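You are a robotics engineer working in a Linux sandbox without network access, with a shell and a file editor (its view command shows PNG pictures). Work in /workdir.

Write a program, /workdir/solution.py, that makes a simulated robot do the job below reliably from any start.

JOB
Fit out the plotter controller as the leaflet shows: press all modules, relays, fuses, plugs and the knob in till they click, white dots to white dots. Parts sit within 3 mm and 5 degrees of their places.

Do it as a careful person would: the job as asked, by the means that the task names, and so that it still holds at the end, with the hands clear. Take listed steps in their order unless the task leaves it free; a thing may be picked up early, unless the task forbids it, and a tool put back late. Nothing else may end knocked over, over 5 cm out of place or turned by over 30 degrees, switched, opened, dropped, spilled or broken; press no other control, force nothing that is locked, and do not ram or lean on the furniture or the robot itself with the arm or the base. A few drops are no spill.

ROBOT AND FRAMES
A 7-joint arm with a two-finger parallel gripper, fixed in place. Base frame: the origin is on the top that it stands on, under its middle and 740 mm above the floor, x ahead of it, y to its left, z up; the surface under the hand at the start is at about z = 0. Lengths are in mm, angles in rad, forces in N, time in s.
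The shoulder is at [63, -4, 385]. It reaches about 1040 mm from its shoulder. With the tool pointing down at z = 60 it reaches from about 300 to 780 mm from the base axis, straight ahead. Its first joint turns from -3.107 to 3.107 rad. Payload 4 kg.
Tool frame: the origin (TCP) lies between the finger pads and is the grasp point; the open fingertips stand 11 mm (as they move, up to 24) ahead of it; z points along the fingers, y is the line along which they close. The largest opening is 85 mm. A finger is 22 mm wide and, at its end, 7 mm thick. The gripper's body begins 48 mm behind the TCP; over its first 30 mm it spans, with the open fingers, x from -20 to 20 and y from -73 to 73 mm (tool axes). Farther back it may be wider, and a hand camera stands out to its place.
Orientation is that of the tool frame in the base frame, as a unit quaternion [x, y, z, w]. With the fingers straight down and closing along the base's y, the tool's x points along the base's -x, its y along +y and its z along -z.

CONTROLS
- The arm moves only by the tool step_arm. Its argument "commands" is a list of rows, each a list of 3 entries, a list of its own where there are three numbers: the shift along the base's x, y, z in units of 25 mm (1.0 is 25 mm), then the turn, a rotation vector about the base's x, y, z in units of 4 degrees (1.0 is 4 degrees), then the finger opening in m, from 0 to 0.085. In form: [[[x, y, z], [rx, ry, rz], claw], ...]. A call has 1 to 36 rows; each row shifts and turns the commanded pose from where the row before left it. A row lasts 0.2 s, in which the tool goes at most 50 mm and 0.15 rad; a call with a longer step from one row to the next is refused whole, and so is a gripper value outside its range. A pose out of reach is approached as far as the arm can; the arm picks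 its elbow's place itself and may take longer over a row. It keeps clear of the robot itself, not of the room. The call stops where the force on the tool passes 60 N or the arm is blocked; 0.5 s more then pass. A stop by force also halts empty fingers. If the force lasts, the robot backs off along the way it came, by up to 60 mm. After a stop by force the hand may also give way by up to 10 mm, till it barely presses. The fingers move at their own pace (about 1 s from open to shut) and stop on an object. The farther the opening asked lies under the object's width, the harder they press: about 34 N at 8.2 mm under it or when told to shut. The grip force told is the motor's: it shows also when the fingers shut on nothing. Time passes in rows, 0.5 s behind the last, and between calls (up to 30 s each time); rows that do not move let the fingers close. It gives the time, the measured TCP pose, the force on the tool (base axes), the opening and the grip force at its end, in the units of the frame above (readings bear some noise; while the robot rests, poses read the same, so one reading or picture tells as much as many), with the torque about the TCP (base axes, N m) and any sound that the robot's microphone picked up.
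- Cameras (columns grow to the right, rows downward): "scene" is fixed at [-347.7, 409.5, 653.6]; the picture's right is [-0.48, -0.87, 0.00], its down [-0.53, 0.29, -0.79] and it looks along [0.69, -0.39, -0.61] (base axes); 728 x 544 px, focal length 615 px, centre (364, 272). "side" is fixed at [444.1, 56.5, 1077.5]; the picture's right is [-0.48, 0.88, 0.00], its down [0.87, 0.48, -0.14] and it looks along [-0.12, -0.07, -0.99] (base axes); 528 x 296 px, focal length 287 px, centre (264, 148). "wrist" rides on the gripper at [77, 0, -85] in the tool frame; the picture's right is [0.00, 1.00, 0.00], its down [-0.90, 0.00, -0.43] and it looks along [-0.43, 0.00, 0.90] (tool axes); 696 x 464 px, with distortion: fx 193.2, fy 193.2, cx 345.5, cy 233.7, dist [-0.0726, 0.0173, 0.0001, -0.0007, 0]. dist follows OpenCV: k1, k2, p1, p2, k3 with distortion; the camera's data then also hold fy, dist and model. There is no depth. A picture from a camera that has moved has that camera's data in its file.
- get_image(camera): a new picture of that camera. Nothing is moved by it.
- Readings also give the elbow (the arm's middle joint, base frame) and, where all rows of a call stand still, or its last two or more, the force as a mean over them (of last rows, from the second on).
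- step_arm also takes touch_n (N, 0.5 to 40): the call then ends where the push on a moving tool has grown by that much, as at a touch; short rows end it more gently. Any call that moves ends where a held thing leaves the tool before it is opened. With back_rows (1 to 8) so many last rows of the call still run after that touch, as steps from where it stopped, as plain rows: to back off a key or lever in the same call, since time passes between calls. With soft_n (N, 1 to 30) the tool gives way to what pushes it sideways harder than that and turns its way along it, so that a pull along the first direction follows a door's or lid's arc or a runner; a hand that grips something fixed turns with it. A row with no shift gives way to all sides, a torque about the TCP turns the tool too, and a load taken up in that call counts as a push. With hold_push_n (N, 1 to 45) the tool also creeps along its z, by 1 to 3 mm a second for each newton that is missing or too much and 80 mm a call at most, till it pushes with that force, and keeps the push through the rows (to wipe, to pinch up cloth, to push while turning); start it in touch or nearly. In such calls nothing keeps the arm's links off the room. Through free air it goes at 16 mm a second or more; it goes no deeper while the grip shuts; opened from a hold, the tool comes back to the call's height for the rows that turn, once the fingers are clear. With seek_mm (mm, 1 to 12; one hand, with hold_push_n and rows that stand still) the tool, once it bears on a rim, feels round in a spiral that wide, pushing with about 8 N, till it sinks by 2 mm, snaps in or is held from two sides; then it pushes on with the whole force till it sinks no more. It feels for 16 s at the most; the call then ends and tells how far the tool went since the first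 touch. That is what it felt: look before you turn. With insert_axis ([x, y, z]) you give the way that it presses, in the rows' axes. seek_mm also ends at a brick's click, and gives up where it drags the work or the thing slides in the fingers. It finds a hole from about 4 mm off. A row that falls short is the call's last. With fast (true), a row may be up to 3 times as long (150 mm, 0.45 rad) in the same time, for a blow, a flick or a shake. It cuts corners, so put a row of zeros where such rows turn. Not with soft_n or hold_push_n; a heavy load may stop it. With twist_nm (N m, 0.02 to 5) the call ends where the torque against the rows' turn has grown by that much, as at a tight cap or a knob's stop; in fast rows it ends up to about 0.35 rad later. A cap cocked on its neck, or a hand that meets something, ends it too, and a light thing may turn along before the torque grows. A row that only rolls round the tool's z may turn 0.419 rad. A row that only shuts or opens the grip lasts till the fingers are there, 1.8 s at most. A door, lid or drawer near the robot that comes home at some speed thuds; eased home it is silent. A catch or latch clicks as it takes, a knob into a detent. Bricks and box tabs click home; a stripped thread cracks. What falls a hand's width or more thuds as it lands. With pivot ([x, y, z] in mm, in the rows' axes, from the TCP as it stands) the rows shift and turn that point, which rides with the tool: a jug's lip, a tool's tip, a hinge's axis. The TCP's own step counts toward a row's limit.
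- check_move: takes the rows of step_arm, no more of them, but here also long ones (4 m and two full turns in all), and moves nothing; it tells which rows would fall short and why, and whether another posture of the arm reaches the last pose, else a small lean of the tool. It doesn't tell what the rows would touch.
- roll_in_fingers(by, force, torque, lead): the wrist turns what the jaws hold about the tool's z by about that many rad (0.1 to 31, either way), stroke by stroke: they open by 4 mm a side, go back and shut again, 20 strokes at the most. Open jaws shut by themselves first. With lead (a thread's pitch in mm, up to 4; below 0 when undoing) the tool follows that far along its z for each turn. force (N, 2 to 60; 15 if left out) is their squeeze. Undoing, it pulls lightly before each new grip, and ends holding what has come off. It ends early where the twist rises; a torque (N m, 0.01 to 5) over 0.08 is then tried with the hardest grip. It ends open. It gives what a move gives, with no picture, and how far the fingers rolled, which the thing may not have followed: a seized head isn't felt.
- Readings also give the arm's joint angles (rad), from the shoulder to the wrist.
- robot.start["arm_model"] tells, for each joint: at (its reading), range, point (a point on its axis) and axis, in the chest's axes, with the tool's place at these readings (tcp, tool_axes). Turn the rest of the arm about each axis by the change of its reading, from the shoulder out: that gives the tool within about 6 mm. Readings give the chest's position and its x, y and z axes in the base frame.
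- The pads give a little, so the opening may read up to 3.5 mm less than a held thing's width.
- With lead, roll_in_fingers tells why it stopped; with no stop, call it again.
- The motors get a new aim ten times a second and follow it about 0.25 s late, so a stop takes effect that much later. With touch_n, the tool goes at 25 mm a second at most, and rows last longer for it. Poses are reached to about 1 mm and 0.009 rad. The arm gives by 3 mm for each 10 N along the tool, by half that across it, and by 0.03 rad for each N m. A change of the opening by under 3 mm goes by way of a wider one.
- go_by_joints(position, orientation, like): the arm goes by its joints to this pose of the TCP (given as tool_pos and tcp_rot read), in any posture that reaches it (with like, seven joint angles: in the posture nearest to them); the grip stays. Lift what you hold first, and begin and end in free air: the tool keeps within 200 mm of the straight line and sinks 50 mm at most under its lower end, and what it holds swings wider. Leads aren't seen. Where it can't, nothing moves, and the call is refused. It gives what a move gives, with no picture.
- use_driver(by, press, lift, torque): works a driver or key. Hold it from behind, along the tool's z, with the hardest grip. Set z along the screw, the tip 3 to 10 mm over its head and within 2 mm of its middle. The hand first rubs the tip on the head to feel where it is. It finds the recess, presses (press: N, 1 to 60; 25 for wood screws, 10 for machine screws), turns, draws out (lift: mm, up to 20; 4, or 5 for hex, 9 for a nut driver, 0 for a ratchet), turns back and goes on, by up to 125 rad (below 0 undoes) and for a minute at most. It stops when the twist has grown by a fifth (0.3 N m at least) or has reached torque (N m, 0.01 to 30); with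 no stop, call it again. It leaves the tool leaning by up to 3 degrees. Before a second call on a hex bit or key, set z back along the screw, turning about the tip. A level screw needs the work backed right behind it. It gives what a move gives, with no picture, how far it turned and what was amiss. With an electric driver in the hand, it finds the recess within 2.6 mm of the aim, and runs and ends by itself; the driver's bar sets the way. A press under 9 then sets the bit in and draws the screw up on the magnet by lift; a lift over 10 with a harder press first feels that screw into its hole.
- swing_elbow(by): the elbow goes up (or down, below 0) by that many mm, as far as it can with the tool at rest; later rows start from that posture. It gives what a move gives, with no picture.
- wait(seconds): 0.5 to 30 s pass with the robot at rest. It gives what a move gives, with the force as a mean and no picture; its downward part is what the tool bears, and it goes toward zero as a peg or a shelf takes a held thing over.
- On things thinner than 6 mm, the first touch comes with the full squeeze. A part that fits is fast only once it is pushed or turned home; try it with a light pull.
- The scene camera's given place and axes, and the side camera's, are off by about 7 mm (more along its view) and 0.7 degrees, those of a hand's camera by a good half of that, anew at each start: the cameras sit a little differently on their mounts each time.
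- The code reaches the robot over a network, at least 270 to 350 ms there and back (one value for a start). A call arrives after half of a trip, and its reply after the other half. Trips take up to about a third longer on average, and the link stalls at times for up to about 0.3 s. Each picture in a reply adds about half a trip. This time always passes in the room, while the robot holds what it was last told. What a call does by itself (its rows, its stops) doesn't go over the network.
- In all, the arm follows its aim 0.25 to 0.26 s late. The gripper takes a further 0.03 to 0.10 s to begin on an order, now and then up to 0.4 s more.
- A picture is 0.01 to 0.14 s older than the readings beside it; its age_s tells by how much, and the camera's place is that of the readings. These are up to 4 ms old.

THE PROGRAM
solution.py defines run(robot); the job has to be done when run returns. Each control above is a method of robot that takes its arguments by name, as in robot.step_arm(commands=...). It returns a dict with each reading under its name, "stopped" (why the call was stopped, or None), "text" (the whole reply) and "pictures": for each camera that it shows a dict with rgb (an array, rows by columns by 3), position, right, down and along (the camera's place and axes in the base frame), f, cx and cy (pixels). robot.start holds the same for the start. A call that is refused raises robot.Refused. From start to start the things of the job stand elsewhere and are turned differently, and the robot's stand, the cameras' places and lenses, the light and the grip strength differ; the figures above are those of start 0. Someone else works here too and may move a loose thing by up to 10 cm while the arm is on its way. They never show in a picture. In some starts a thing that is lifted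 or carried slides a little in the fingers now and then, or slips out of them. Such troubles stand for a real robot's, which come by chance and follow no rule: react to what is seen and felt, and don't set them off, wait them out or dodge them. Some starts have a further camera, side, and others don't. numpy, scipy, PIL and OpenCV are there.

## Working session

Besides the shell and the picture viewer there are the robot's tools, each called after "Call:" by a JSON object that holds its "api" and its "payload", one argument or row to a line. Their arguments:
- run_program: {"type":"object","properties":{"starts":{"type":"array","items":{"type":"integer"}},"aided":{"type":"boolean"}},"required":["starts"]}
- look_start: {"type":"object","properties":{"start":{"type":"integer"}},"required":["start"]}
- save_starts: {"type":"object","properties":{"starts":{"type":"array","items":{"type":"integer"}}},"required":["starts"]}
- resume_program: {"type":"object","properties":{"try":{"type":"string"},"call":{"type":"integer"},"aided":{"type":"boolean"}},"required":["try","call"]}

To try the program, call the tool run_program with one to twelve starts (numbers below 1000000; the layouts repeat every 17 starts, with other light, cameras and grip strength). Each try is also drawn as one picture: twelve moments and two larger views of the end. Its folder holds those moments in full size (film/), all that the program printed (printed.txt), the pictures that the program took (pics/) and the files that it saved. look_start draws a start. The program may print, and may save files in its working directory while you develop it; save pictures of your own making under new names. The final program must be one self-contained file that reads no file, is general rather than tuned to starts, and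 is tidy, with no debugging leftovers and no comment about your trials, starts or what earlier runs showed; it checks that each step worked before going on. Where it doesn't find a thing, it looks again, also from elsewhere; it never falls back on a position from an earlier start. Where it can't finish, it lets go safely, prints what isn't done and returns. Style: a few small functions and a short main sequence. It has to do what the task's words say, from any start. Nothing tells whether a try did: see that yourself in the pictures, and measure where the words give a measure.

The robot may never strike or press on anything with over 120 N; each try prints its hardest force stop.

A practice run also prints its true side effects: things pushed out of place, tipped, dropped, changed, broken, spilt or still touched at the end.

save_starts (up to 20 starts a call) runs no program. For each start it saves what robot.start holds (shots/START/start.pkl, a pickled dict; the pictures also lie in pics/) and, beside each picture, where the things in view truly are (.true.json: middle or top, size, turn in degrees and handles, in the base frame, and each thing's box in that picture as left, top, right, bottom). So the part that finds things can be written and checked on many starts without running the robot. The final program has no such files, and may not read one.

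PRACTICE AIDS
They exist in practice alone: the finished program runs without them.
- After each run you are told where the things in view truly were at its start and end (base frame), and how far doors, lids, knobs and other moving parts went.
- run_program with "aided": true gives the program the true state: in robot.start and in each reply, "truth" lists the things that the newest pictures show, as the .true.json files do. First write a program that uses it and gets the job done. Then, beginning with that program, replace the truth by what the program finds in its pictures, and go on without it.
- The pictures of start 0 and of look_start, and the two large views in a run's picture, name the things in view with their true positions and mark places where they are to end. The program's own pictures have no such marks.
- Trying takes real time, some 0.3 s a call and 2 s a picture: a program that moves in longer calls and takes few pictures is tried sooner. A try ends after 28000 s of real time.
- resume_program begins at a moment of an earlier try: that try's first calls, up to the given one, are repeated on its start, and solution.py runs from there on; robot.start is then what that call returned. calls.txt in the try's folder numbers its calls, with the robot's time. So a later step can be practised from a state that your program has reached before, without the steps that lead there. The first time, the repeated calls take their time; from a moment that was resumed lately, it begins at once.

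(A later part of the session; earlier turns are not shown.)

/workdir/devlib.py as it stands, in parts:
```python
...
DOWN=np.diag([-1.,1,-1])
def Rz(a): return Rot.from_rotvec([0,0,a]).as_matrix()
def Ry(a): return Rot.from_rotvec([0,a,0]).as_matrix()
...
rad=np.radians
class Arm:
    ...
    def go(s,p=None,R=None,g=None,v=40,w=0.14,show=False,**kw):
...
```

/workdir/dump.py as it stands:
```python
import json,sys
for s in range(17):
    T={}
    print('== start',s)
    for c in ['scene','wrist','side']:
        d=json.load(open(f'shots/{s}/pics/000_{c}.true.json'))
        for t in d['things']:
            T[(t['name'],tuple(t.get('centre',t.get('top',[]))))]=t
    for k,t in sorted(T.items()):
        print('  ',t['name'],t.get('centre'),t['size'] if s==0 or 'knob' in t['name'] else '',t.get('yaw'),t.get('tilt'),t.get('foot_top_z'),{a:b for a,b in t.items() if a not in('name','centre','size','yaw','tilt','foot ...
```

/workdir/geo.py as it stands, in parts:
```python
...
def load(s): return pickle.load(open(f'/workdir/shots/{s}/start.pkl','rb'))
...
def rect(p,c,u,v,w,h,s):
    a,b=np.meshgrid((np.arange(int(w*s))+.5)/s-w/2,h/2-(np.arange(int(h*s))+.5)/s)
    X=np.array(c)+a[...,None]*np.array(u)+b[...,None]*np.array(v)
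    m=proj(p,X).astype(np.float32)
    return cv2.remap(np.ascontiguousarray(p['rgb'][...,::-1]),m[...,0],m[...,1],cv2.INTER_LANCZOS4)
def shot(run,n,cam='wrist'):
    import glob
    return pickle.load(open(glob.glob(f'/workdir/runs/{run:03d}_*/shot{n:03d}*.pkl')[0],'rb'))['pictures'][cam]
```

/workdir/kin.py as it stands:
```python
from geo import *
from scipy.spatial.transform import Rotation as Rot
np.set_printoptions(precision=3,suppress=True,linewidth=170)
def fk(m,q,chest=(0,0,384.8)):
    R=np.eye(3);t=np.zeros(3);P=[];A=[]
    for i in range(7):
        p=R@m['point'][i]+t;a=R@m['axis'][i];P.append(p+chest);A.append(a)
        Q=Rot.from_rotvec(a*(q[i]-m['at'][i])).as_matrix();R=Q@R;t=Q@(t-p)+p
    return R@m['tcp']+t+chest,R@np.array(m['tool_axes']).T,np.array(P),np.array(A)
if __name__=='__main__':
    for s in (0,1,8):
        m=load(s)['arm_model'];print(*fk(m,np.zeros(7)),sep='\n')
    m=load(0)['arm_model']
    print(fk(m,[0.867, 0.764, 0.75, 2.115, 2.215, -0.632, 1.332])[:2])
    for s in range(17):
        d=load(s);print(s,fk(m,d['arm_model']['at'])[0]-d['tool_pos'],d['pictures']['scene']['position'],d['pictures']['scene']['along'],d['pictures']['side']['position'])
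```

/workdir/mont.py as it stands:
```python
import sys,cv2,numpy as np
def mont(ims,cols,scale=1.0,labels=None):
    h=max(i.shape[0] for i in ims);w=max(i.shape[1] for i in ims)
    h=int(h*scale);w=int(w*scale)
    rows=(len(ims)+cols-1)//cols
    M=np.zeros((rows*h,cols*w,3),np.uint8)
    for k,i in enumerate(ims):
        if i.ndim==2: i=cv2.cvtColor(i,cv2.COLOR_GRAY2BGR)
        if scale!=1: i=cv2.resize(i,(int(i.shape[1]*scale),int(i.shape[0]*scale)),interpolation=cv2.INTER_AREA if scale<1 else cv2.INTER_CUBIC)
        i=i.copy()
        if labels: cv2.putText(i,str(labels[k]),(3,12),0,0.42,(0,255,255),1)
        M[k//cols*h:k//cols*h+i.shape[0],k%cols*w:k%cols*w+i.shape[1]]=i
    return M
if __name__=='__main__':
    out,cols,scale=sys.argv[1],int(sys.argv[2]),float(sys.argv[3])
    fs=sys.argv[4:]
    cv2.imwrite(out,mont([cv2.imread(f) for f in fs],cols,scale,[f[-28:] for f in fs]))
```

```bash
cd /workdir; cut -c1-700 runs/004*/printed.txt; sed -i 's/range(17)/map(int,sys.argv[1:])/' dump.py; python3 dump.py 17 18; python3 -c "
from geo import *
from mont import mont
cv2.imwrite('tmp/a.png',mont([shot(4,k,'scene')['rgb'][:400,200:700,::-1] for k in range(8)],4,0.95))
"
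```

```text
129.20572733138965
go [ 20. 700. 290.] err [-0.5 -0.1  0.6] [-0.2  -0.16  0.12] F [0.5, 1.3, 0.4] T [0.01, 0.04, 0.0] g 85.0 0.1 None  t 2.4 [1.628, 1.23, 0.021, 0.098, -0.017, 1.815, 0.632]
go [ 20. 700. 290.] err [ 0.1 -0.7 -1.7] [-0.04  0.11  0.06] F [-0.4, -0.4, -0.4] T [-0.01, 0.02, -0.01] g 85.0 0.2 None  t 6.1 [1.621, 1.203, -0.049, 0.173, 0.045, 1.766, 2.196]
go [ 20. 700. 290.] err [0.  0.7 0.4] [-0.08  0.09 -0.04] F [0.1, 0.4, -0.6] T [0.03, 0.02, 0.0] g 85.0 0.1 None  t 8.6 [1.623, 1.243, -0.082, 0.077, 0.079, 1.824, 2.983]
go [ 20. 700. 290.] err [ 0.1 -1.9  0.5] [  0.1   -0.05 -33.04] F [-0.9, -0.1, 0.3] T [-0.01, 0.02, 0.0] g 85.0 0.0 None  t 15.0 [1.571, 1.309, -1.84, 0.183, 1.791, 1.876, 3.063]
go [ 20. 700. 290.] err [-0.2 -2.8 -0.7] [ 7.800e-01  2.000e-02 -3.012e+01] F [0.2, -0.4, -0.2] T [0.02, 0.0, 0.03] g 40.0 0.2 None  t 17.0 [1.529, 1.319, -1.843, 0.284, 1.768, 1.876, 3.056]
go [ 20. 700. 290.] err [-0.2 -4.2 -0.9] [ 7.800e-01  2.000e-02 -2.866e+01] F [-0.2, -0.3, 0.0] T [0.02, -0.01, 0.01] g 20.1 0.1 None  t 18.9 [1.518, 1.323, -1.845, 0.309, 1.763, 1.878, 3.068]
go [ 20. 700. 290.] err [-0.2 -5.8 -1.3] [  1.08   0.13 -27.19] F [0.4, -0.3, -0.4] T [-0.01, 0.0, 0.06] g 0.1 23.2 None  t 20.9 [1.492, 1.316, -1.773, 0.361, 1.676, 1.862, 3.061]
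go [ 20. 700. 290.] err [-1.  -6.8 -1.5] [   0.76    1.14 -116.29] F [0.5, 0.0, -0.1] T [0.05, 0.03, 0.03] g 20.0 0.1 None  t 23.0 [1.485, 1.318, -1.773, 0.377, 1.67, 1.862, 3.065]
{'stopped': None, 'text': 'would fall short: row 1 (row 1: joint 7 at its end (1 is at the shoulder); short by 198.0 mm and 0.0 rad; no clear posture reaches the last pose from here)', 'would fall short': 'row 1 (row 1: joint 7 at its end (1 is at the shoulder); short by 198.0 mm and 0.0 rad; no clear posture reaches the last pose from here)', 'truth': [{'name': 'controller main board', 'centre': [348.0, 458.0, 21.0], 'size': [230.0, 160.0, 42.0], 'yaw': -89.0, 'tilt': 0, 'foot_top_z': [0.0, 42.0]}, {'name': 'purple driver module', 'centre': [91.0, 600.0, 11.0], 'size': [15.0, 21.0, 22.0], 'yaw': -137.0, 'tilt': 0, 'foot_top_z': [0.0, 22.0]}, {'name': 'purple driver module', 'centre': [546.0
{'stopped': None, 'text': 'every row is in reach', 'every row is in reach': '', 'truth': [{'name': 'controller main board', 'centre': [348.0, 458.0, 21.0], 'size': [230.0, 160.0, 42.0], 'yaw': -89.0, 'tilt': 0, 'foot_top_z': [0.0, 42.0]}, {'name': 'purple driver module', 'centre': [91.0, 600.0, 11.0], 'size': [15.0, 21.0, 22.0], 'yaw': -137.0, 'tilt': 0, 'foot_top_z': [0.0, 22.0]}, {'name': 'purple driver module', 'centre': [546.0, 758.0, 11.0], 'size': [15.0, 21.0, 22.0], 'yaw': 133.0, 'tilt': 0, 'foot_top_z': [0.0, 22.0]}, {'name': 'purple driver module', 'centre': [170.0, 780.0, 11.0], 'size': [15.0, 21.0, 22.0], 'yaw': -83.0, 'tilt': 0, 'foot_top_z': [0.0, 22.0]}, {'name': 'purple driver
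{'stopped': None, 'text': 'would fall short: row 1 (row 1: joint 4 at its end (1 is at the shoulder); short by 106.0 mm and 0.0 rad; no clear posture reaches the last pose from here)', 'would fall short': 'row 1 (row 1: joint 4 at its end (1 is at the shoulder); short by 106.0 mm and 0.0 rad; no clear posture reaches the last pose from here)', 'truth': [{'name': 'controller main board', 'centre': [348.0, 458.0, 21.0], 'size': [230.0, 160.0, 42.0], 'yaw': -89.0, 'tilt': 0, 'foot_top_z': [0.0, 42.0]}, {'name': 'purple driver module', 'centre': [91.0, 600.0, 11.0], 'size': [15.0, 21.0, 22.0], 'yaw': -137.0, 'tilt': 0, 'foot_top_z': [0.0, 22.0]}, {'name': 'purple driver module', 'centre': [546.0
{'stopped': None, 'text': 'time: 25.8\ntool_pos: [19.0, 693.2, 288.5]\ntcp_rot: [0.782, -0.623, -0.006, -0.008]\nft_force: [-0.9, -0.1, -0.5]\nmean force: [0.19, -0.05, 0.22]\ntorque: [-0.01, 0.01, 0.01]\ngrip_width: 20.0\nfinger_force: 0.1\njoint angles: [1.485, 1.318, -1.773, 0.377, 1.67, 1.862, 3.065]\nelbow: [108.5, 401.9, 493.1]\nchest position: [0.1, 0.0, 384.7]\nchest axes: [[1.0, 0.0, 0.0], [0.0, 1.0, 0.0], [0.0, 0.0, 1.0]]', 'time': 25.8, 'tool_pos': [19.0, 693.2, 288.5], 'tcp_rot': [0.782, -0.623, -0.006, -0.008], 'ft_force': [-0.9, -0.1, -0.5], 'mean force': [0.19, -0.05, 0.22], 'torque': [-0.01, 0.01, 0.01], 'grip_width': 20.0, 'finger_force': 0.1, 'joint angles': [1.485, 1.318, 
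== start 17
   blue relay [684.0, -179.0, 11.0]  168.0 0 [0.0, 22.0] 
   blue relay [689.0, 39.0, 11.0]  132.0 0 [0.0, 22.0] 
   controller main board [378.0, 95.0, 21.0]  -45.0 0 [0.0, 42.0] 
   green motor plug [254.0, -12.0, 11.0]  -122.0 0 [0.0, 22.0] 
   green motor plug [426.0, -147.0, 20.0]  -123.0 0 [9.0, 31.0] 
   green motor plug [444.0, -25.0, 6.0]  -118.0 90 [0.0, 12.0] 
   green motor plug [470.0, -83.0, 20.0]  125.0 0 [9.0, 31.0] 
   grey display module [54.0, 307.0, 13.0]  3.0 23 [-2.0, 28.0] 
   orange power plug [423.0, -203.0, 8.0]  -145.0 90 [0.0, 15.0] 
   purple driver module [285.0, 339.0, 11.0]  -96.0 0 [0.0, 22.0] 
   purple driver module [309.0, -55.0, 11.0]  -1.0 0 [0.0, 22.0] 
   purple driver module [327.0, 254.0, 20.0]  57.0 0 [9.0, 31.0] 
   purple driver module [403.0, 233.0, 11.0]  6.0 0 [0.0, 22.0] 
   red blade fuse [562.0, -2.0, 13.0]  57.0 101 [9.0, 18.0] 
   red processor module [207.0, 154.0, 18.0]  77.0 0 [9.0, 27.0] 
   yellow blade fuse [585.0, -83.0, 12.0]  17.0 90 [9.0, 14.0] 
== start 18
   blue relay [-5.0, -270.0, 20.0]  113.0 0 [9.0, 31.0] 
   blue relay [245.0, -191.0, 11.0]  32.0 0 [0.0, 22.0] 
   controller main board [350.0, -335.0, 21.0]  180.0 0 [0.0, 42.0] 
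   green motor plug [-106.0, -328.0, 11.0]  117.0 0 [0.0, 22.0] 
   green motor plug [77.0, -586.0, 11.0]  119.0 0 [0.0, 22.0] 
   green motor plug [80.0, -406.0, 20.0]  -37.0 0 [9.0, 31.0] 
   green motor plug [202.0, -351.0, 6.0]  73.0 90 [0.0, 12.0] 
   grey display module [611.0, -262.0, 17.0]  12.0 0 [9.0, 25.0] 
   orange power plug [508.0, -293.0, 20.0]  105.0 0 [9.0, 31.0] 
   purple driver module [247.0, -458.0, 11.0]  -79.0 0 [0.0, 22.0] 
   purple driver module [573.0, -161.0, 11.0]  31.0 0 [0.0, 22.0] 
   purple driver module [586.0, -218.0, 20.0]  180.0 0 [9.0, 31.0] 
   purple driver module [617.0, -388.0, 20.0]  -140.0 0 [9.0, 31.0] 
   red blade fuse [350.0, -169.0, 3.0]  -44.0 90 [0.0, 5.0] 
   red processor module [662.0, -430.0, 18.0]  -150.0 0 [9.0, 27.0] 
   yellow blade fuse [293.0, -231.0, 3.0]  34.0 90 [0.0, 5.0] 
```

View /workdir/tmp/a.png

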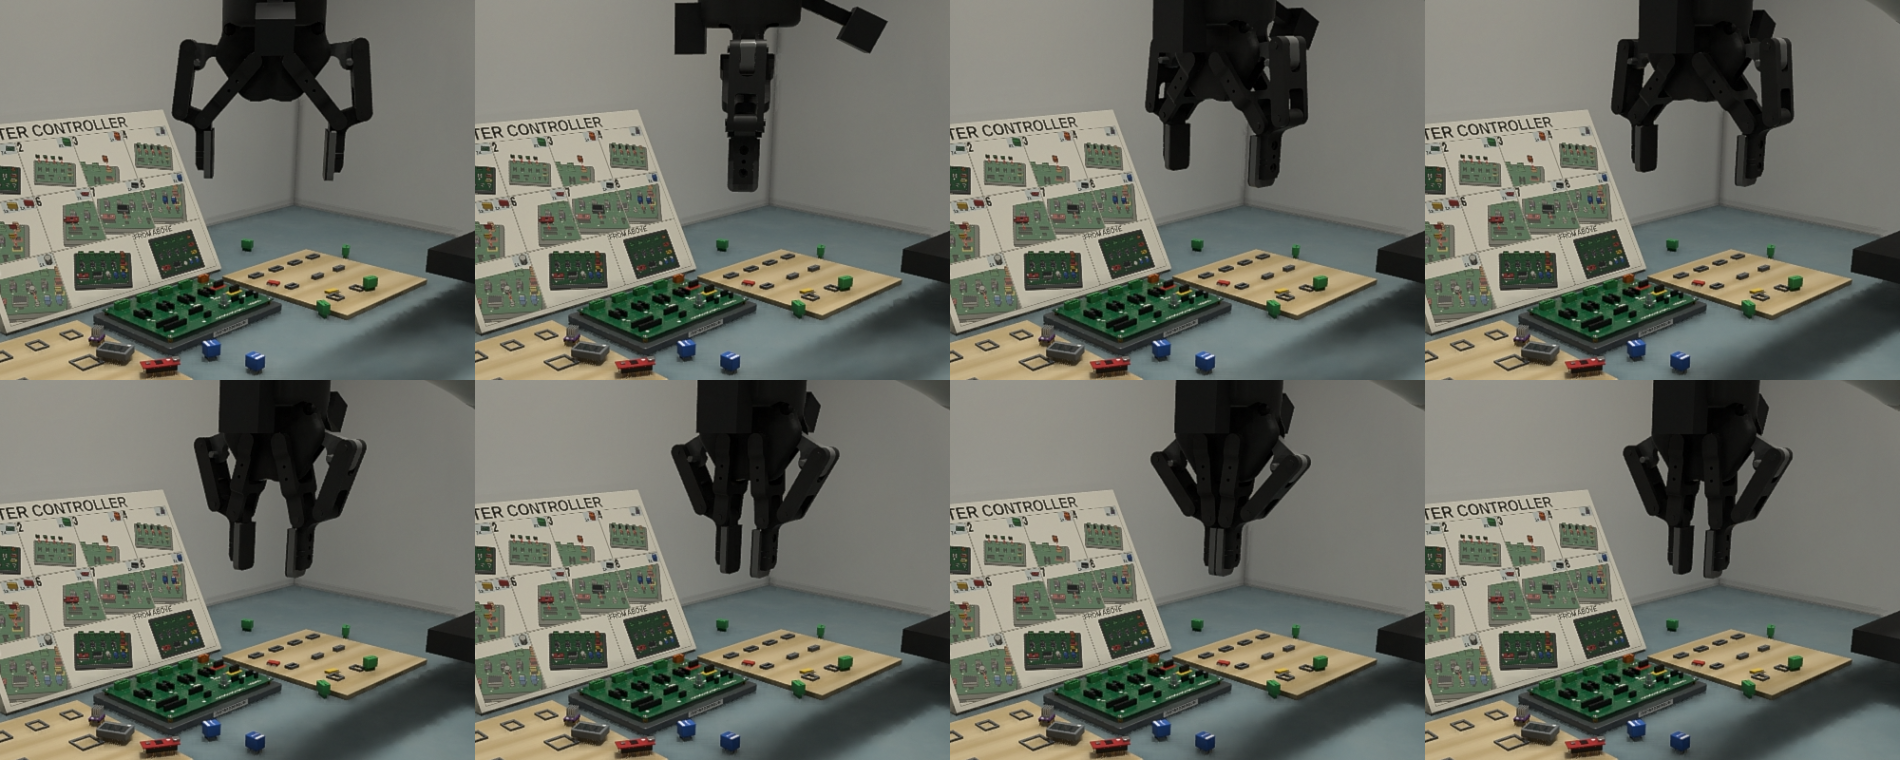

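```bash
cd /workdir; cat >> geo.py <<'E'
def grid(im,w,h,s,step=10,c=(0,0),col=(0,255,255),alpha=0.35):
    o=im.copy()
    for x in np.arange(np.ceil((c[0]-w/2)/step)*step,c[0]+w/2,step):
        px=int((x-c[0]+w/2)*s);cv2.line(o,(px,0),(px,im.shape[0]),col,1);cv2.putText(im,f'{x:g}',(px+1,10),0,0.35,col,1);cv2.putText(o,f'{x:g}',(px+1,10),0,0.35,col,1)
    for y in np.arange(np.ceil((c[1]-h/2)/step)*step,c[1]+h/2,step):
        py=int((h/2-y+c[1])*s);cv2.line(o,(0,py),(im.shape[1],py),col,1);cv2.putText(im,f'{y:g}',(0,py-1),0,0.35,col,1);cv2.putText(o,f'{y:g}',(0,py-1),0,0.35,col,1)
    return cv2.addWeighted(o,alpha,im,1-alpha,0)
def gam(im,g=0.6): return (255*(im/255.)**g).astype(np.uint8)
E
python3 -c "
from kin import *
from mont import mont
ims=[]
for k,ax in ((1,0),(0,1)):
    st=pickle.load(open(f'runs/004_start13/state{k}.pkl','rb'));R=Rot.from_quat(st['tcp_rot']).as_matrix();p=np.array(st['tool_pos'])
    ims.append(grid(gam(rect(shot(4,k,'scene'),p+[0,0,50],R[:,ax],[0,0,1],220,180,4)),220,180,4,10,(0,50)))
cv2.imwrite('tmp/a.png',mont(ims,2))
"
cat >> devlib.py <<'E'
SH=np.array([60,0,384.8]);L1,L2,L3=420.8,314.4,309.5
LIM=np.array([3.05,2.2,3.05,2.53,3.05,2.04,3.05])
def wrap(a): return (a+np.pi)%(2*np.pi)-np.pi
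def ik(p,R,sw=0,flip=False):
    w=p-L3*R[:,2]-SH;d=np.linalg.norm(w)
    c=(d*d-L1*L1-L2*L2)/(2*L1*L2)
    if abs(c)>0.985: return None
    q4=np.arccos(c);az=np.arctan2(w[1],w[0]);q2=np.arccos(w[2]/d)-np.arctan2(L2*np.sin(q4),L1+L2*c)
    U=Rot.from_rotvec(w/d*sw).as_matrix()@Rz(az)@Ry(q2)
    def zyz(M,near):
        a,b,c=np.arctan2(M[1,2],M[0,2]),np.arccos(np.clip(M[2,2],-1,1)),np.arctan2(M[2,1],-M[2,0])
        if abs(wrap(a-near))>np.pi/2: a,b,c=wrap(a+np.pi),-b,wrap(c+np.pi)
        return a,b,c
    a,b,c=zyz(U,az);e,f,g=zyz((U@Ry(q4)).T@R@Rz(np.pi),np.pi if flip else 0)
    return np.array([a,b,-c,q4,-e,f,-g])
def best_ik(p,R):
    for sw in (0,.2,-.2,.4,-.4,.6,-.6,.9,-.9):
        for flip in (0,1):
            q=ik(np.array(p,float),R,sw,flip)
            if q is not None and (abs(q)<LIM-0.08).all(): return q
def jump(s,p,R):
    p=np.array(p,float);q=best_ik(p,R)
    if q is None: print('no ik',p);return False
    try: s.last=s.r.go_by_joints(position=list(map(float,p)),orientation=list(map(float,Rot.from_matrix(R).as_quat())),like=list(map(float,q)))
    except s.r.Refused as e: print('refused',p,q,e);return False
    s.p=np.array(s.last['tool_pos'],float);s.R=Rot.from_quat(s.last['tcp_rot']).as_matrix()
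    print('jump',p.round(1),'err',(s.p-p).round(2),np.degrees(Rot.from_matrix(s.R@R.T).as_rotvec()).round(2),s.last['stopped'],'t',s.last['time'],q.round(2),(s.last['joint angles']-q).round(2))
    return True
Arm.jump=jump
def shot(s,tag='',cam='wrist'):
    r=s.r.get_image(camera=cam);r['state']={k:v for k,v in s.last.items() if k not in('pictures','truth')}
    pickle.dump(r,open(f'shot{s.n:03d}{tag}.pkl','wb'));s.n+=1
    return r
Arm.shot=shot
CAM=np.array([77,0,-85.])
E
cat > body.py <<'E'
def run(robot):
    a=Arm(robot)
    b=np.array([370,200,0.]);yaw=rad(-94+90)
    a.go([400,130,300])
    for y in range(0,360,45):
        for t,h,back in ((25,135,0),(0,150,60),(-15,165,100)):
            R=Rz(yaw+rad(y))@Ry(rad(t))@DOWN
            cam=b+[0,0,h]-Rz(yaw+rad(y))@[back,0,0]
            if a.jump(cam-R@CAM,R): a.shot()
    for y in range(0,360,90):
      for off in (-60,60):
        R=Rz(yaw+rad(y))@Ry(rad(20))@DOWN
        cam=b+[0,0,118]-Rz(yaw+rad(y))@[30,0,0]+Rz(yaw)@[0,off,0]
        if a.jump(cam-R@CAM,R): a.shot()
    p=np.array([120,450,170.]);c=np.array([-282.4,876.5])
    y0=np.degrees(np.arctan2(*(c-p[:2])[::-1]))
    a.go(a.p+[0,0,100])
    for y,g in ((y0-180,85),(y0-180,50),(y0-180,30),(y0-180,15),(y0-180,0),(y0-90,20),(y0+90,20),(y0,20)):
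        a.jump(p,Rz(rad(y))@DOWN);a.go(g=g);a.shot(cam='scene')
    a.shot(cam='side')
E
cat devlib.py body.py > solution.py
```

```text
(no output)
```

View /workdir/tmp/a.png

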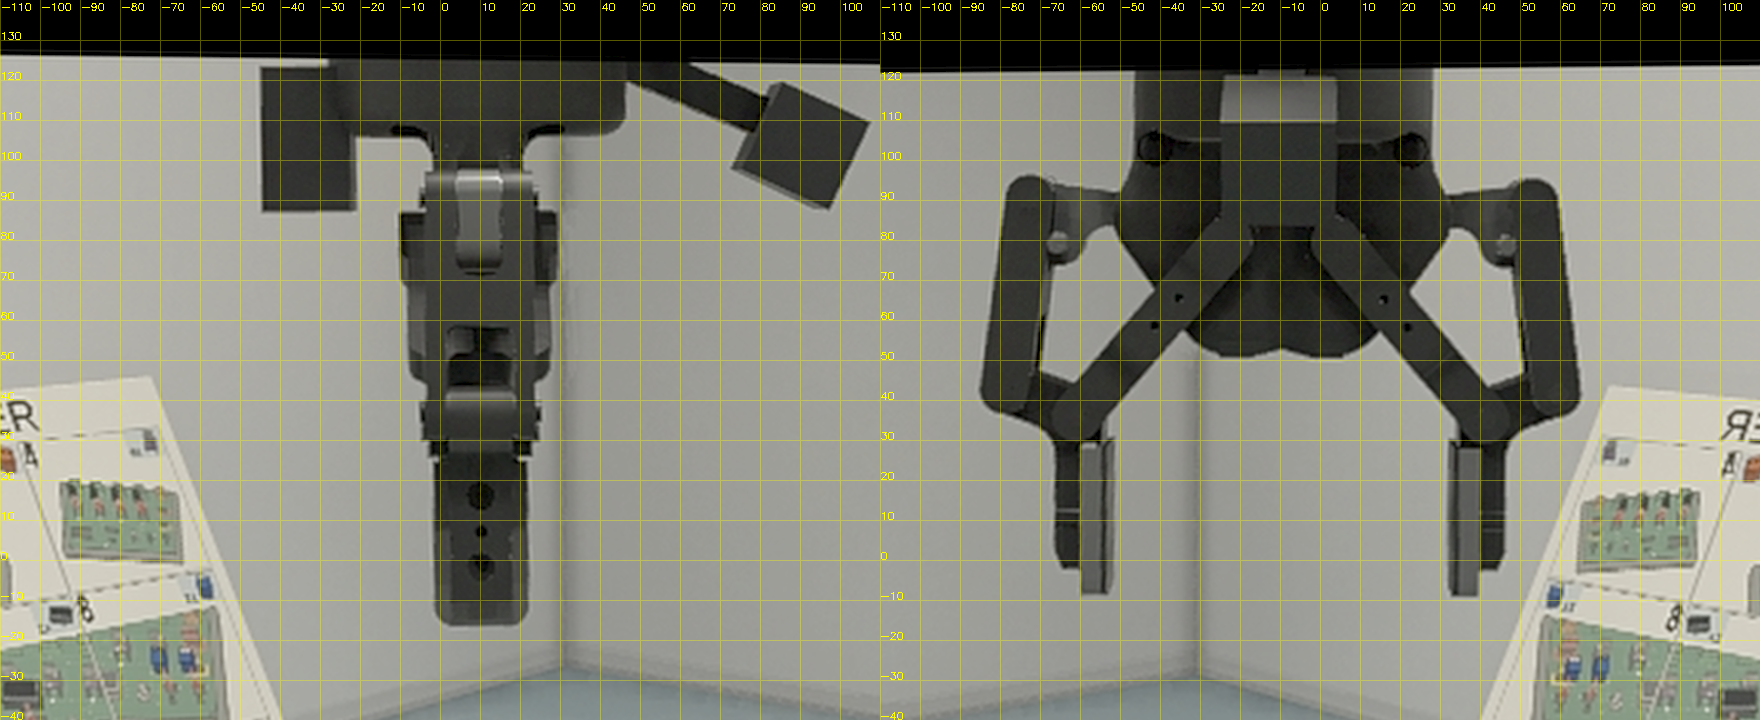

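Call:
{"api": "run_program", "payload": {
  "starts": [7],
  "aided": true
}}

```text
start 7: the program ran to its end; ended at 217 s after 87 calls; force stops 5, the hardest at 81 N; side effects: none; picture: runs/006_start7/film.png
truly, at the start (base frame, mm): controller main board middle [370.0, 200.0, 21.0], turned -94.0 degrees; purple driver module middle [228.0, 575.0, 20.0], turned 148.0 degrees; purple driver module middle [333.0, 534.0, 20.0], turned 6.0 degrees; purple driver module middle [178.0, 303.0, 11.0], turned -42.0 degrees; purple driver module middle [155.0, 215.0, 11.0], turned 102.0 degrees; green motor plug middle [572.0, -85.0, 11.0], turned -148.0 degrees; green motor plug middle [524.0, -203.0, 11.0], turned -71.0 degrees; green motor plug middle [346.0, -139.0, 20.0], turned -25.0 degrees; green motor plug middle [261.0, -57.0, 20.0], turned 145.0 degrees; orange power plug middle [423.0, -51.0, 20.0], turned -150.0 degrees; red blade fuse middle [230.0, -129.0, 12.0], turned 73.0 degrees; yellow blade fuse middle [357.0, -230.0, 3.0], turned 26.0 degrees; blue relay middle [270.0, -251.0, 11.0], turned -150.0 degrees; blue relay middle [345.0, -91.0, 20.0], turned 157.0 degrees; red processor module middle [169.0, 359.0, 14.0], turned -167.0 degrees; grey display module middle [418.0, 509.0, 17.0], turned -27.0 degrees
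truly, at the end (base frame, mm): controller main board middle [367.0, 223.0, 21.0], turned -147.0 degrees; purple driver module middle [222.0, 580.0, 20.0], turned 149.0 degrees; purple driver module middle [328.0, 541.0, 20.0], turned 8.0 degrees; purple driver module middle [178.0, 303.0, 11.0], turned -42.0 degrees; purple driver module middle [155.0, 215.0, 11.0], turned 102.0 degrees; green motor plug middle [524.0, -203.0, 11.0], turned -71.0 degrees; green motor plug middle [311.0, -209.0, 20.0], turned -38.0 degrees; green motor plug middle [247.0, -110.0, 20.0], turned 132.0 degrees; orange power plug middle [407.0, -138.0, 20.0], turned -164.0 degrees; blue relay middle [270.0, -251.0, 11.0], turned -150.0 degrees; blue relay middle [324.0, -157.0, 20.0], turned 144.0 degrees; red processor module middle [169.0, 361.0, 14.0], turned -161.0 degrees; grey display module middle [414.0, 518.0, 17.0], turned -25.0 degrees; black menu knob middle [242.0, 306.0, 8.0], turned -56.0 degrees; plotter controller parts board middle [301.0, 468.0, 6.0], turned -88.0 degrees; orange t-shirt middle [303.0, 742.0, 48.0], its own corners (two of the hem, then the upper outer ends) [[397.0, 751.0, 8.0], [293.0, 723.0, 6.0], [384.0, 871.0, 16.0], [372.0, 683.0, 5.0]], the middle of its top edge [193.0, 775.0, 9.0], 12% lying open
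.   -0.04]
go [120.3 450.4 169.7] err [ 0.  -0.1 -0.1] [ 0.05  0.11 -0.15] F [0.2, -0.2, -0.5] T [0.02, 0.03, -0.05] g 85.0 0.1 None  t 177.5 [1.398, 0.649, -0.054, 1.798, 0.051, 0.698, 0.85]
jump [120. 450. 170.] err [ 0.3  0.3 -0.4] [-0.11  0.05 -0.  ] None t 179.1 [ 1.44  0.64 -0.    1.8  -0.    0.69  0.89] [-0.04  0.   -0.05 -0.    0.05  0.   -0.04]
go [120.3 450.3 169.6] err [0. 0. 0.] [0. 0. 0.] F [0.2, -0.2, 0.5] T [0.0, 0.04, 0.01] g 50.2 0.1 None  t 180.8 [1.398, 0.649, -0.054, 1.798, 0.051, 0.698, 0.85]
jump [120. 450. 170.] err [ 0.3  0.3 -0.4] [-0.11  0.05 -0.  ] None t 182.4 [ 1.44  0.64 -0.    1.8  -0.    0.69  0.89] [-0.04  0.   -0.05 -0.    0.05  0.   -0.04]
go [120.3 450.3 169.6] err [0. 0. 0.] [0. 0. 0.] F [0.1, 0.2, 0.5] T [0.0, 0.0, 0.01] g 30.4 0.3 None  t 183.8 [1.398, 0.649, -0.054, 1.798, 0.051, 0.698, 0.85]
jump [120. 450. 170.] err [ 0.3  0.3 -0.4] [-0.11  0.05 -0.  ] None t 185.4 [ 1.44  0.64 -0.    1.8  -0.    0.69  0.89] [-0.04  0.   -0.05 -0.    0.05  0.   -0.04]
go [120.3 450.3 169.6] err [0. 0. 0.] [0. 0. 0.] F [0.3, 0.3, 0.1] T [0.0, -0.04, 0.05] g 15.3 0.1 None  t 186.8 [1.398, 0.649, -0.054, 1.798, 0.051, 0.698, 0.85]
jump [120. 450. 170.] err [ 0.3  0.3 -0.4] [-0.11  0.05 -0.  ] None t 188.4 [ 1.44  0.64 -0.    1.8  -0.    0.69  0.89] [-0.04  0.   -0.05 -0.    0.05  0.   -0.04]
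go [120.3 450.3 169.6] err [0.  0.  0.1] [0. 0. 0.] F [0.4, -0.9, -0.5] T [0.02, 0.0, 0.02] g 0.0 22.6 None  t 189.7 [1.398, 0.649, -0.054, 1.798, 0.051, 0.698, 0.85]
jump [120. 450. 170.] err [ 0.6  0.  -0.6] [-0.11 -0.04 -0.16] None t 196.0 [ 1.44  0.64 -0.    1.8  -0.    0.69  2.46] [ 0.01  0.    0.02 -0.   -0.02  0.    0.02]
go [120.6 450.  169.4] err [-0.1  0.   0.2] [0. 0. 0.] F [-0.2, -0.4, 0.4] T [-0.01, 0.02, -0.01] g 19.9 0.1 None  t 197.4 [1.447, 0.646, 0.017, 1.801, -0.016, 0.696, 2.477]
jump [120. 450. 170.] err [ 0.4  0.2 -0.3] [0.06 0.15 0.2 ] None t 208.0 [ 1.44  0.64 -0.    1.8  -0.    0.69 -0.68] [-0.   -0.    0.01  0.   -0.01 -0.    0.02]
go [120.4 450.2 169.7] err [0. 0. 0.] [0. 0. 0.] F [-0.3, 0.0, -0.3] T [0.03, -0.01, 0.02] g 19.9 0.1 None  t 209.1 [1.436, 0.644, 0.007, 1.805, -0.012, 0.691, -0.661]
jump [120. 450. 170.] err [ 0.   0.3 -0.1] [ 0.21 -0.09  0.15] None t 215.0 [ 1.44  0.64 -0.    1.8  -0.    0.69 -2.25] [ 0.02 -0.    0.04  0.01 -0.03 -0.01  0.03]
go [120.  450.3 169.9] err [0. 0. 0.] [0. 0. 0.] F [0.3, 0.3, 0.4] T [-0.03, -0.03, -0.03] g 19.9 0.0 None  t 216.1 [1.459, 0.642, 0.035, 1.806, -0.031, 0.688, -2.22]
```

```bash
cd /workdir; cut -c1-260 runs/006*/printed.txt | head -40
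```

```text
go [400. 130. 300.] err [-0.6 -0.6 -0.3] [ 0.   -0.11  0.  ] F [-0.6, -0.1, 0.1] T [0.03, 0.04, -0.02] g 85.1 0.0 None  t 1.3 [-0.248, 0.361, -0.794, 1.915, 0.309, 0.99, 2.456]
jump [403.8 197.6  25.4] err [0.12 1.66 8.58] [ 0.05 -0.04 -0.  ] None t 4.3 [ 0.38  1.07 -0.    1.61 -0.24  0.88  2.89] [-0.   -0.02 -0.    0.    0.01  0.01 -0.01]
jump [387.  198.8  65. ] err [ 0.14 -0.61 -0.2 ] [-0.   -0.11 -0.13] None t 7.7 [ 0.55  0.8  -0.    2.08 -0.    0.26  2.53] [-0.01 -0.   -0.01  0.    0.03 -0.   -0.03]
jump [366.4 200.3 102.8] err [0.32 0.45 0.07] [0.16 0.16 0.2 ] None t 23.9 [ 0.74  0.68 -0.    2.33 -1.33 -0.19 -2.6 ] [-0.01 -0.   -0.01 -0.   -0.02 -0.    0.03]
jump [395.6 222.2  25.4] err [11.44 -7.62  2.38] [ 0.08 -0.9  -1.05] None t 32.5 [ 0.49  1.11 -0.22  1.52 -2.86 -0.99 -0.13] [-0.05  0.01 -0.04 -0.01  0.05 -0.01 -0.04]
jump [382.8 211.2  65. ] err [ 67.87   4.55 -31.4 ] [-12.44  12.35  28.76] the force on the tool passed its limit at 60 N (the readings are from after the stop); the commanded pose is now the measured one t 36.1 [ 0.38  0.82 -0.27  2.07  0.65  0.33  2.66] [ 0.
jump [367.3 197.6 102.8] err [-0.16 -0.12  0.07] [-0.24  0.07  0.05] None t 40.8 [ 0.53  0.67 -0.    2.39 -2.88  0.18 -0.08] [ 0.02 -0.    0.03 -0.    0.1   0.   -0.1 ]
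jump [372.4 233.8  25.4] err [-9.76  7.72 -4.02] [0.61 0.69 0.85] None t 51.4 [ 0.85  1.05 -0.    1.7   0.37  0.79 -2.8 ] [ 0.01  0.01 -0.01  0.   -0.01 -0.01  0.01]
jump [371.2 217.   65. ] err [-0.09  0.04  0.  ] [0.08 0.08 0.19] None t 54.7 [ 0.61  0.8  -0.    2.09 -0.    0.25 -2.25] [ 0.   -0.    0.01  0.   -0.04 -0.    0.05]
jump [369.7 196.4 102.8] err [ 0.25 -0.08  0.17] [-0.13 -0.05  0.07] None t 60.3 [ 0.37  0.69 -0.    2.27 -1.26  0.25 -0.77] [-0.01  0.   -0.    0.    0.   -0.    0.  ]
jump [347.8 225.6  25.4] err [ 0.02  0.14 -0.82] [-0.03  0.27 -0.03] None t 68.5 [ 1.01  0.98 -0.    2.06  1.08  0.48 -2.93] [ 0.02 -0.    0.04 -0.   -0.05 -0.03  0.05]
jump [358.8 212.8  65. ] err [0.25 0.37 0.4 ] [-0.41 -0.07 -0.03] None t 74.2 [ 0.62  0.79 -0.    2.13 -0.    0.22 -1.47] [ 0.    0.    0.   -0.    0.02  0.01 -0.02]
jump [372.4 197.3 102.8] err [0.22 0.04 0.37] [0.01 0.01 0.16] None t 77.8 [ 0.36  0.73 -0.    2.06 -0.53  0.5  -0.73] [-0.01 -0.   -0.   -0.    0.01  0.   -0.01]
jump [336.2 202.4  25.4] err [-7.62  0.04 -3.42] [ 0.35  0.84 -0.63] None t 82.8 [ 0.97  1.03 -0.    2.45 -0.63 -0.67 -0.47] [-0.    0.01 -0.01  0.01  0.01 -0.   -0.02]
jump [353.  201.2  65. ] err [-0.04  0.01  0.2 ] [-0.12 -0.11 -0.01] None t 86.8 [ 0.6   0.78 -0.    2.17 -0.    0.19 -0.67] [-0.   -0.   -0.   -0.    0.02 -0.   -0.02]
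jump [373.6 199.7 102.8] err [-0.22 -0.25 -0.03] [-0.2  -0.05 -0.14] None t 89.8 [ 0.46  0.78 -0.    1.89 -0.2   0.7  -0.36] [-0.    0.   -0.   -0.    0.01  0.   -0.01]
no ik [344.44315828 177.78377643  25.42223195]
jump [357.2 188.8  65. ] err [-0.27  0.05  0.2 ] [-0.17 -0.19  0.11] None t 92.8 [ 0.57  0.78 -0.    2.18 -0.    0.18  0.15] [ 0.   -0.    0.    0.   -0.    0.    0.01]
jump [372.7 202.4 102.8] err [-0.44  0.42 -0.43] [ 0.12 -0.11 -0.04] None t 96.0 [ 0.6   0.8  -0.    1.84  0.04  0.76  0.08] [-0. -0.  0.  0. -0. -0.  0.]
jump [367.6 166.2  25.4] err [19.66 -9.82  8.08] [-0.7  -1.97 -1.26] None t 101.2 [ 0.12  0.99 -0.    2.32  1.07 -0.49  0.34] [-0.04 -0.03 -0.02 -0.02  0.    0.04  0.  ]
jump [368.8 183.   65. ] err [-0.21 -0.44 -0.2 ] [ 0.24 -0.09  0.11] None t 105.9 [ 0.54  0.78 -0.    2.16 -0.    0.2   0.97] [-0.   -0.    0.01  0.   -0.04 -0.01  0.04]
jump [370.3 203.6 102.8] err [-0.45 -0.02 -0.13] [ 0.21 -0.01  0.24] None t 109.1 [ 0.73  0.77 -0.    1.94  0.3   0.65  0.51] [-0.01 -0.   -0.01  0.    0.01 -0.   -0.01]
jump [392.2 174.4  25.4] err [-6.72  3.56  8.08] [-0.05  1.35 -0.27] None t 117.2 [ 0.18  1.   -0.    1.91 -0.72  0.58  2.78] [-0.01 -0.01 -0.02  0.    0.05  0.02 -0.06]
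jump [381.2 187.2  65. ] err [  1.05 -15.37 -30.7 ] [15.42 12.99  1.02] the held thing left the tool; the commanded pose is now the measured one t 119.6 [ 0.53  0.79 -0.    2.12 -0.    0.23  1.76] [-0.37  0.15 -0.1  -0.12 -0.57  0.2   0.88]
jump [367.6 202.7 102.8] err [-0.02  0.46 -0.13] [ 0.05  0.32 -0.13] None t 126.3 [ 0.8   0.71 -0.    2.13  0.71  0.41  0.81] [-0.02  0.   -0.02 -0.01  0.01  0.01  0.  ]
jump [379.1 139.2  11.8] err [ 9.13  3.08 23.21] [ 0.68 -0.67 -1.24] None t 134.1 [ 0.3   1.02 -0.    1.84 -0.22  0.62  2.97] [-0.05 -0.05 -0.05 -0.    0.06  0.04 -0.07]
jump [387.4 258.9  11.8] err [   2.96 -110.73   23.81] [-1.55  0.69 -0.96] the force on the tool passed its limit at 81 N (the readings are from after the stop); the commanded pose is now the measured one t 135.9 [ 0.53  1.07 -0.    1.64 -0.29  0.75  2.79] [-0
jump [366.7 153.4  11.8] err [-0.34  2.5  12.11] [0.74 1.43 9.91] None t 153.8 [ 0.69  1.   -0.    1.97  0.57  0.48 -2.87] [ 0.04 -0.04  0.03  0.04  0.   -0.03  0.16]
jump [375.1 273.1  11.8] err [  0.29 -21.61  12.21] [-1.75  0.74 -0.07] None t 156.1 [ 0.87  1.06 -0.    1.65  0.31  0.73 -2.77] [ 0.   -0.03  0.05  0.03 -0.04  0.02  0.06]
no ik [352.56235262 141.0728452   11.7905762 ]
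jump [360.9 260.8  11.8] err [11.07  1.42 15.51] [ -0.86  -0.86 -84.84] the force on the tool passed its limit at 62 N (the readings are from after the stop); the commanded pose is now the measured one t 158.6 [ 0.94  0.99 -0.    2.22 -0.88 -0.39 -0.14] [ 0.01
jump [364.9 126.9  11.8] err [ 11.81 131.11  21.41] [  -2.48    0.89 -162.76] the force on the tool passed its limit at 63 N (the readings are from after the stop); the commanded pose is now the measured one t 161.6 [ 0.07  1.   -0.    2.32  1.01 -0.41  0.45] 
jump [373.3 246.6  11.8] err [15.84 11.6  19.41] [  -0.5     3.36 -137.06] the force on the tool passed its limit at 60 N (the readings are from after the stop); the commanded pose is now the measured one t 165.0 [ 0.43  0.99 -0.    2.2   0.97 -0.37  0.11] [ 0
go [389.1 258.2 131.2] err [-1.1  0.4 -2.3] [-0.27 -0.03  1.59] F [-0.2, 0.1, 0.0] T [0.01, 0.04, 0.01] g 85.0 0.1 None  t 167.1 [1.019, 0.719, 0.192, 1.944, 0.339, 0.559, -2.03]
jump [120. 450. 170.] err [ 0.3  0.4 -0.3] [-0.15 -0.06  0.15] None t 176.5 [ 1.44  0.64 -0.    1.8  -0.    0.69  0.89] [-0.04  0.   -0.05 -0.    0.05  0.   -0.04]
go [120.3 450.4 169.7] err [ 0.  -0.1 -0.1] [ 0.05  0.11 -0.15] F [0.2, -0.2, -0.5] T [0.02, 0.03, -0.05] g 85.0 0.1 None  t 177.5 [1.398, 0.649, -0.054, 1.798, 0.051, 0.698, 0.85]
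jump [120. 450. 170.] err [ 0.3  0.3 -0.4] [-0.11  0.05 -0.  ] None t 179.1 [ 1.44  0.64 -0.    1.8  -0.    0.69  0.89] [-0.04  0.   -0.05 -0.    0.05  0.   -0.04]
go [120.3 450.3 169.6] err [0. 0. 0.] [0. 0. 0.] F [0.2, -0.2, 0.5] T [0.0, 0.04, 0.01] g 50.2 0.1 None  t 180.8 [1.398, 0.649, -0.054, 1.798, 0.051, 0.698, 0.85]
jump [120. 450. 170.] err [ 0.3  0.3 -0.4] [-0.11  0.05 -0.  ] None t 182.4 [ 1.44  0.64 -0.    1.8  -0.    0.69  0.89] [-0.04  0.   -0.05 -0.    0.05  0.   -0.04]
go [120.3 450.3 169.6] err [0. 0. 0.] [0. 0. 0.] F [0.1, 0.2, 0.5] T [0.0, 0.0, 0.01] g 30.4 0.3 None  t 183.8 [1.398, 0.649, -0.054, 1.798, 0.051, 0.698, 0.85]
```

View /workdir/runs/006_start7/film.png

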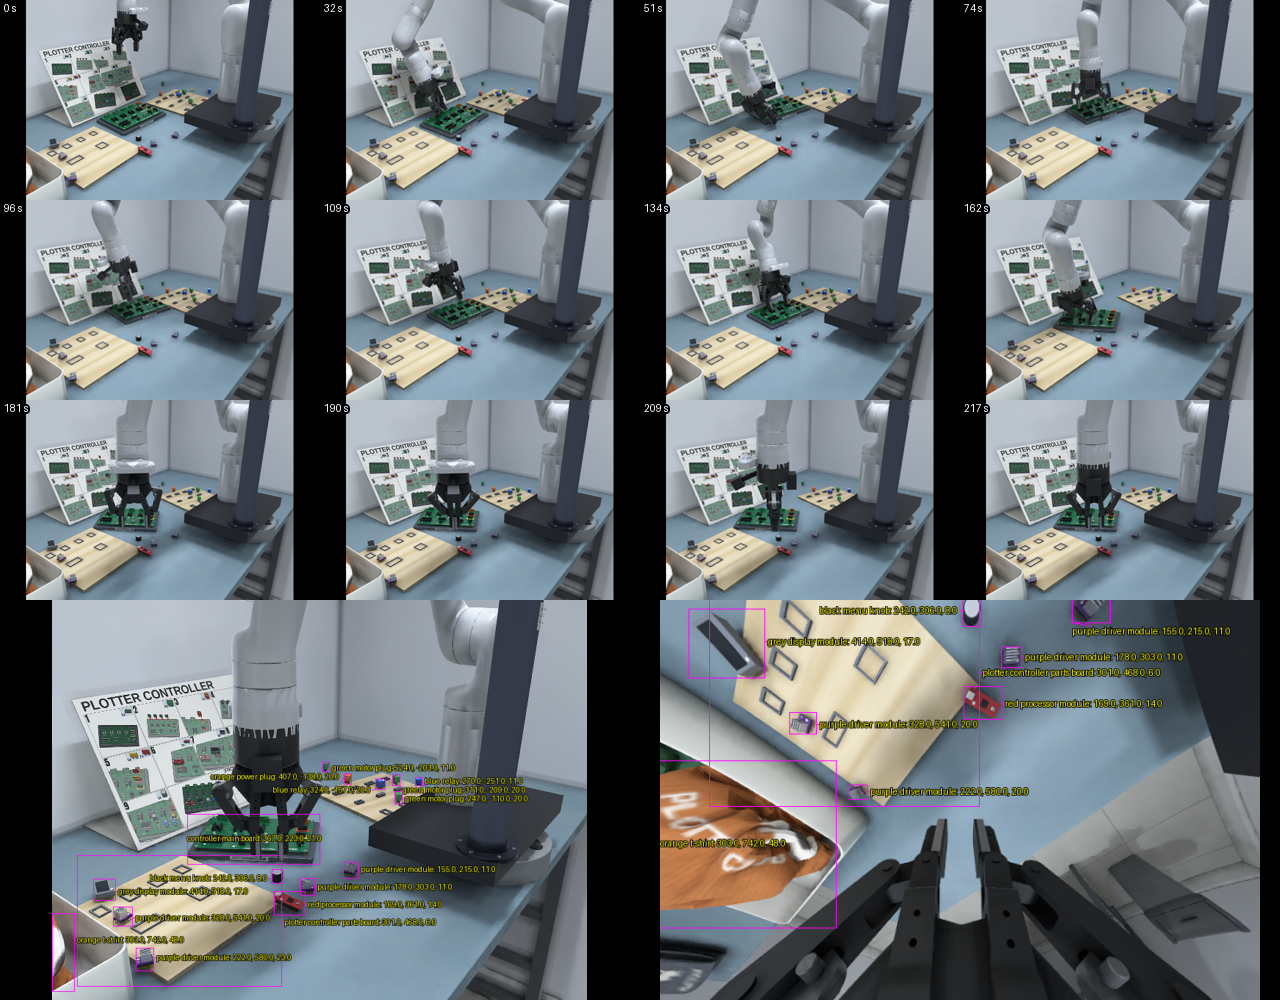

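```bash
cd /workdir; python3 -c "
from kin import *
from mont import mont
import glob
ims=[]
fs=sorted(glob.glob('runs/006*/shot*.pkl'))
for f,ax in ((fs[-4],0),(fs[-7],1)):
    r=pickle.load(open(f,'rb'));st=r['state'];R=Rot.from_quat(st['tcp_rot']).as_matrix();p=np.array(st['tool_pos'])
    ims.append(grid(gam(rect(r['pictures']['scene'],p+[0,0,120],R[:,ax],[0,0,1],260,340,3)),260,340,3,20,(0,120)))
cv2.imwrite('tmp/a.png',mont(ims,2))
"
cat > body.py <<'E'
def run(robot):
    a=Arm(robot)
    a.go([a.p[0],a.p[1],360])
    b=[t for t in robot.start['truth'] if 'main board' in t['name']][0]['centre']
    az=np.arctan2(b[1],b[0]-60)
    for d in (0,-45,45):
        z=az+rad(d)
        R=Rz(z)@DOWN
        p=np.array([60+380*np.cos(z),380*np.sin(z),350])
        a.go(p,R);a.shot()
        if d: a.shot(cam='scene')
E
cat devlib.py body.py > solution.py
```

```text
(no output)
```

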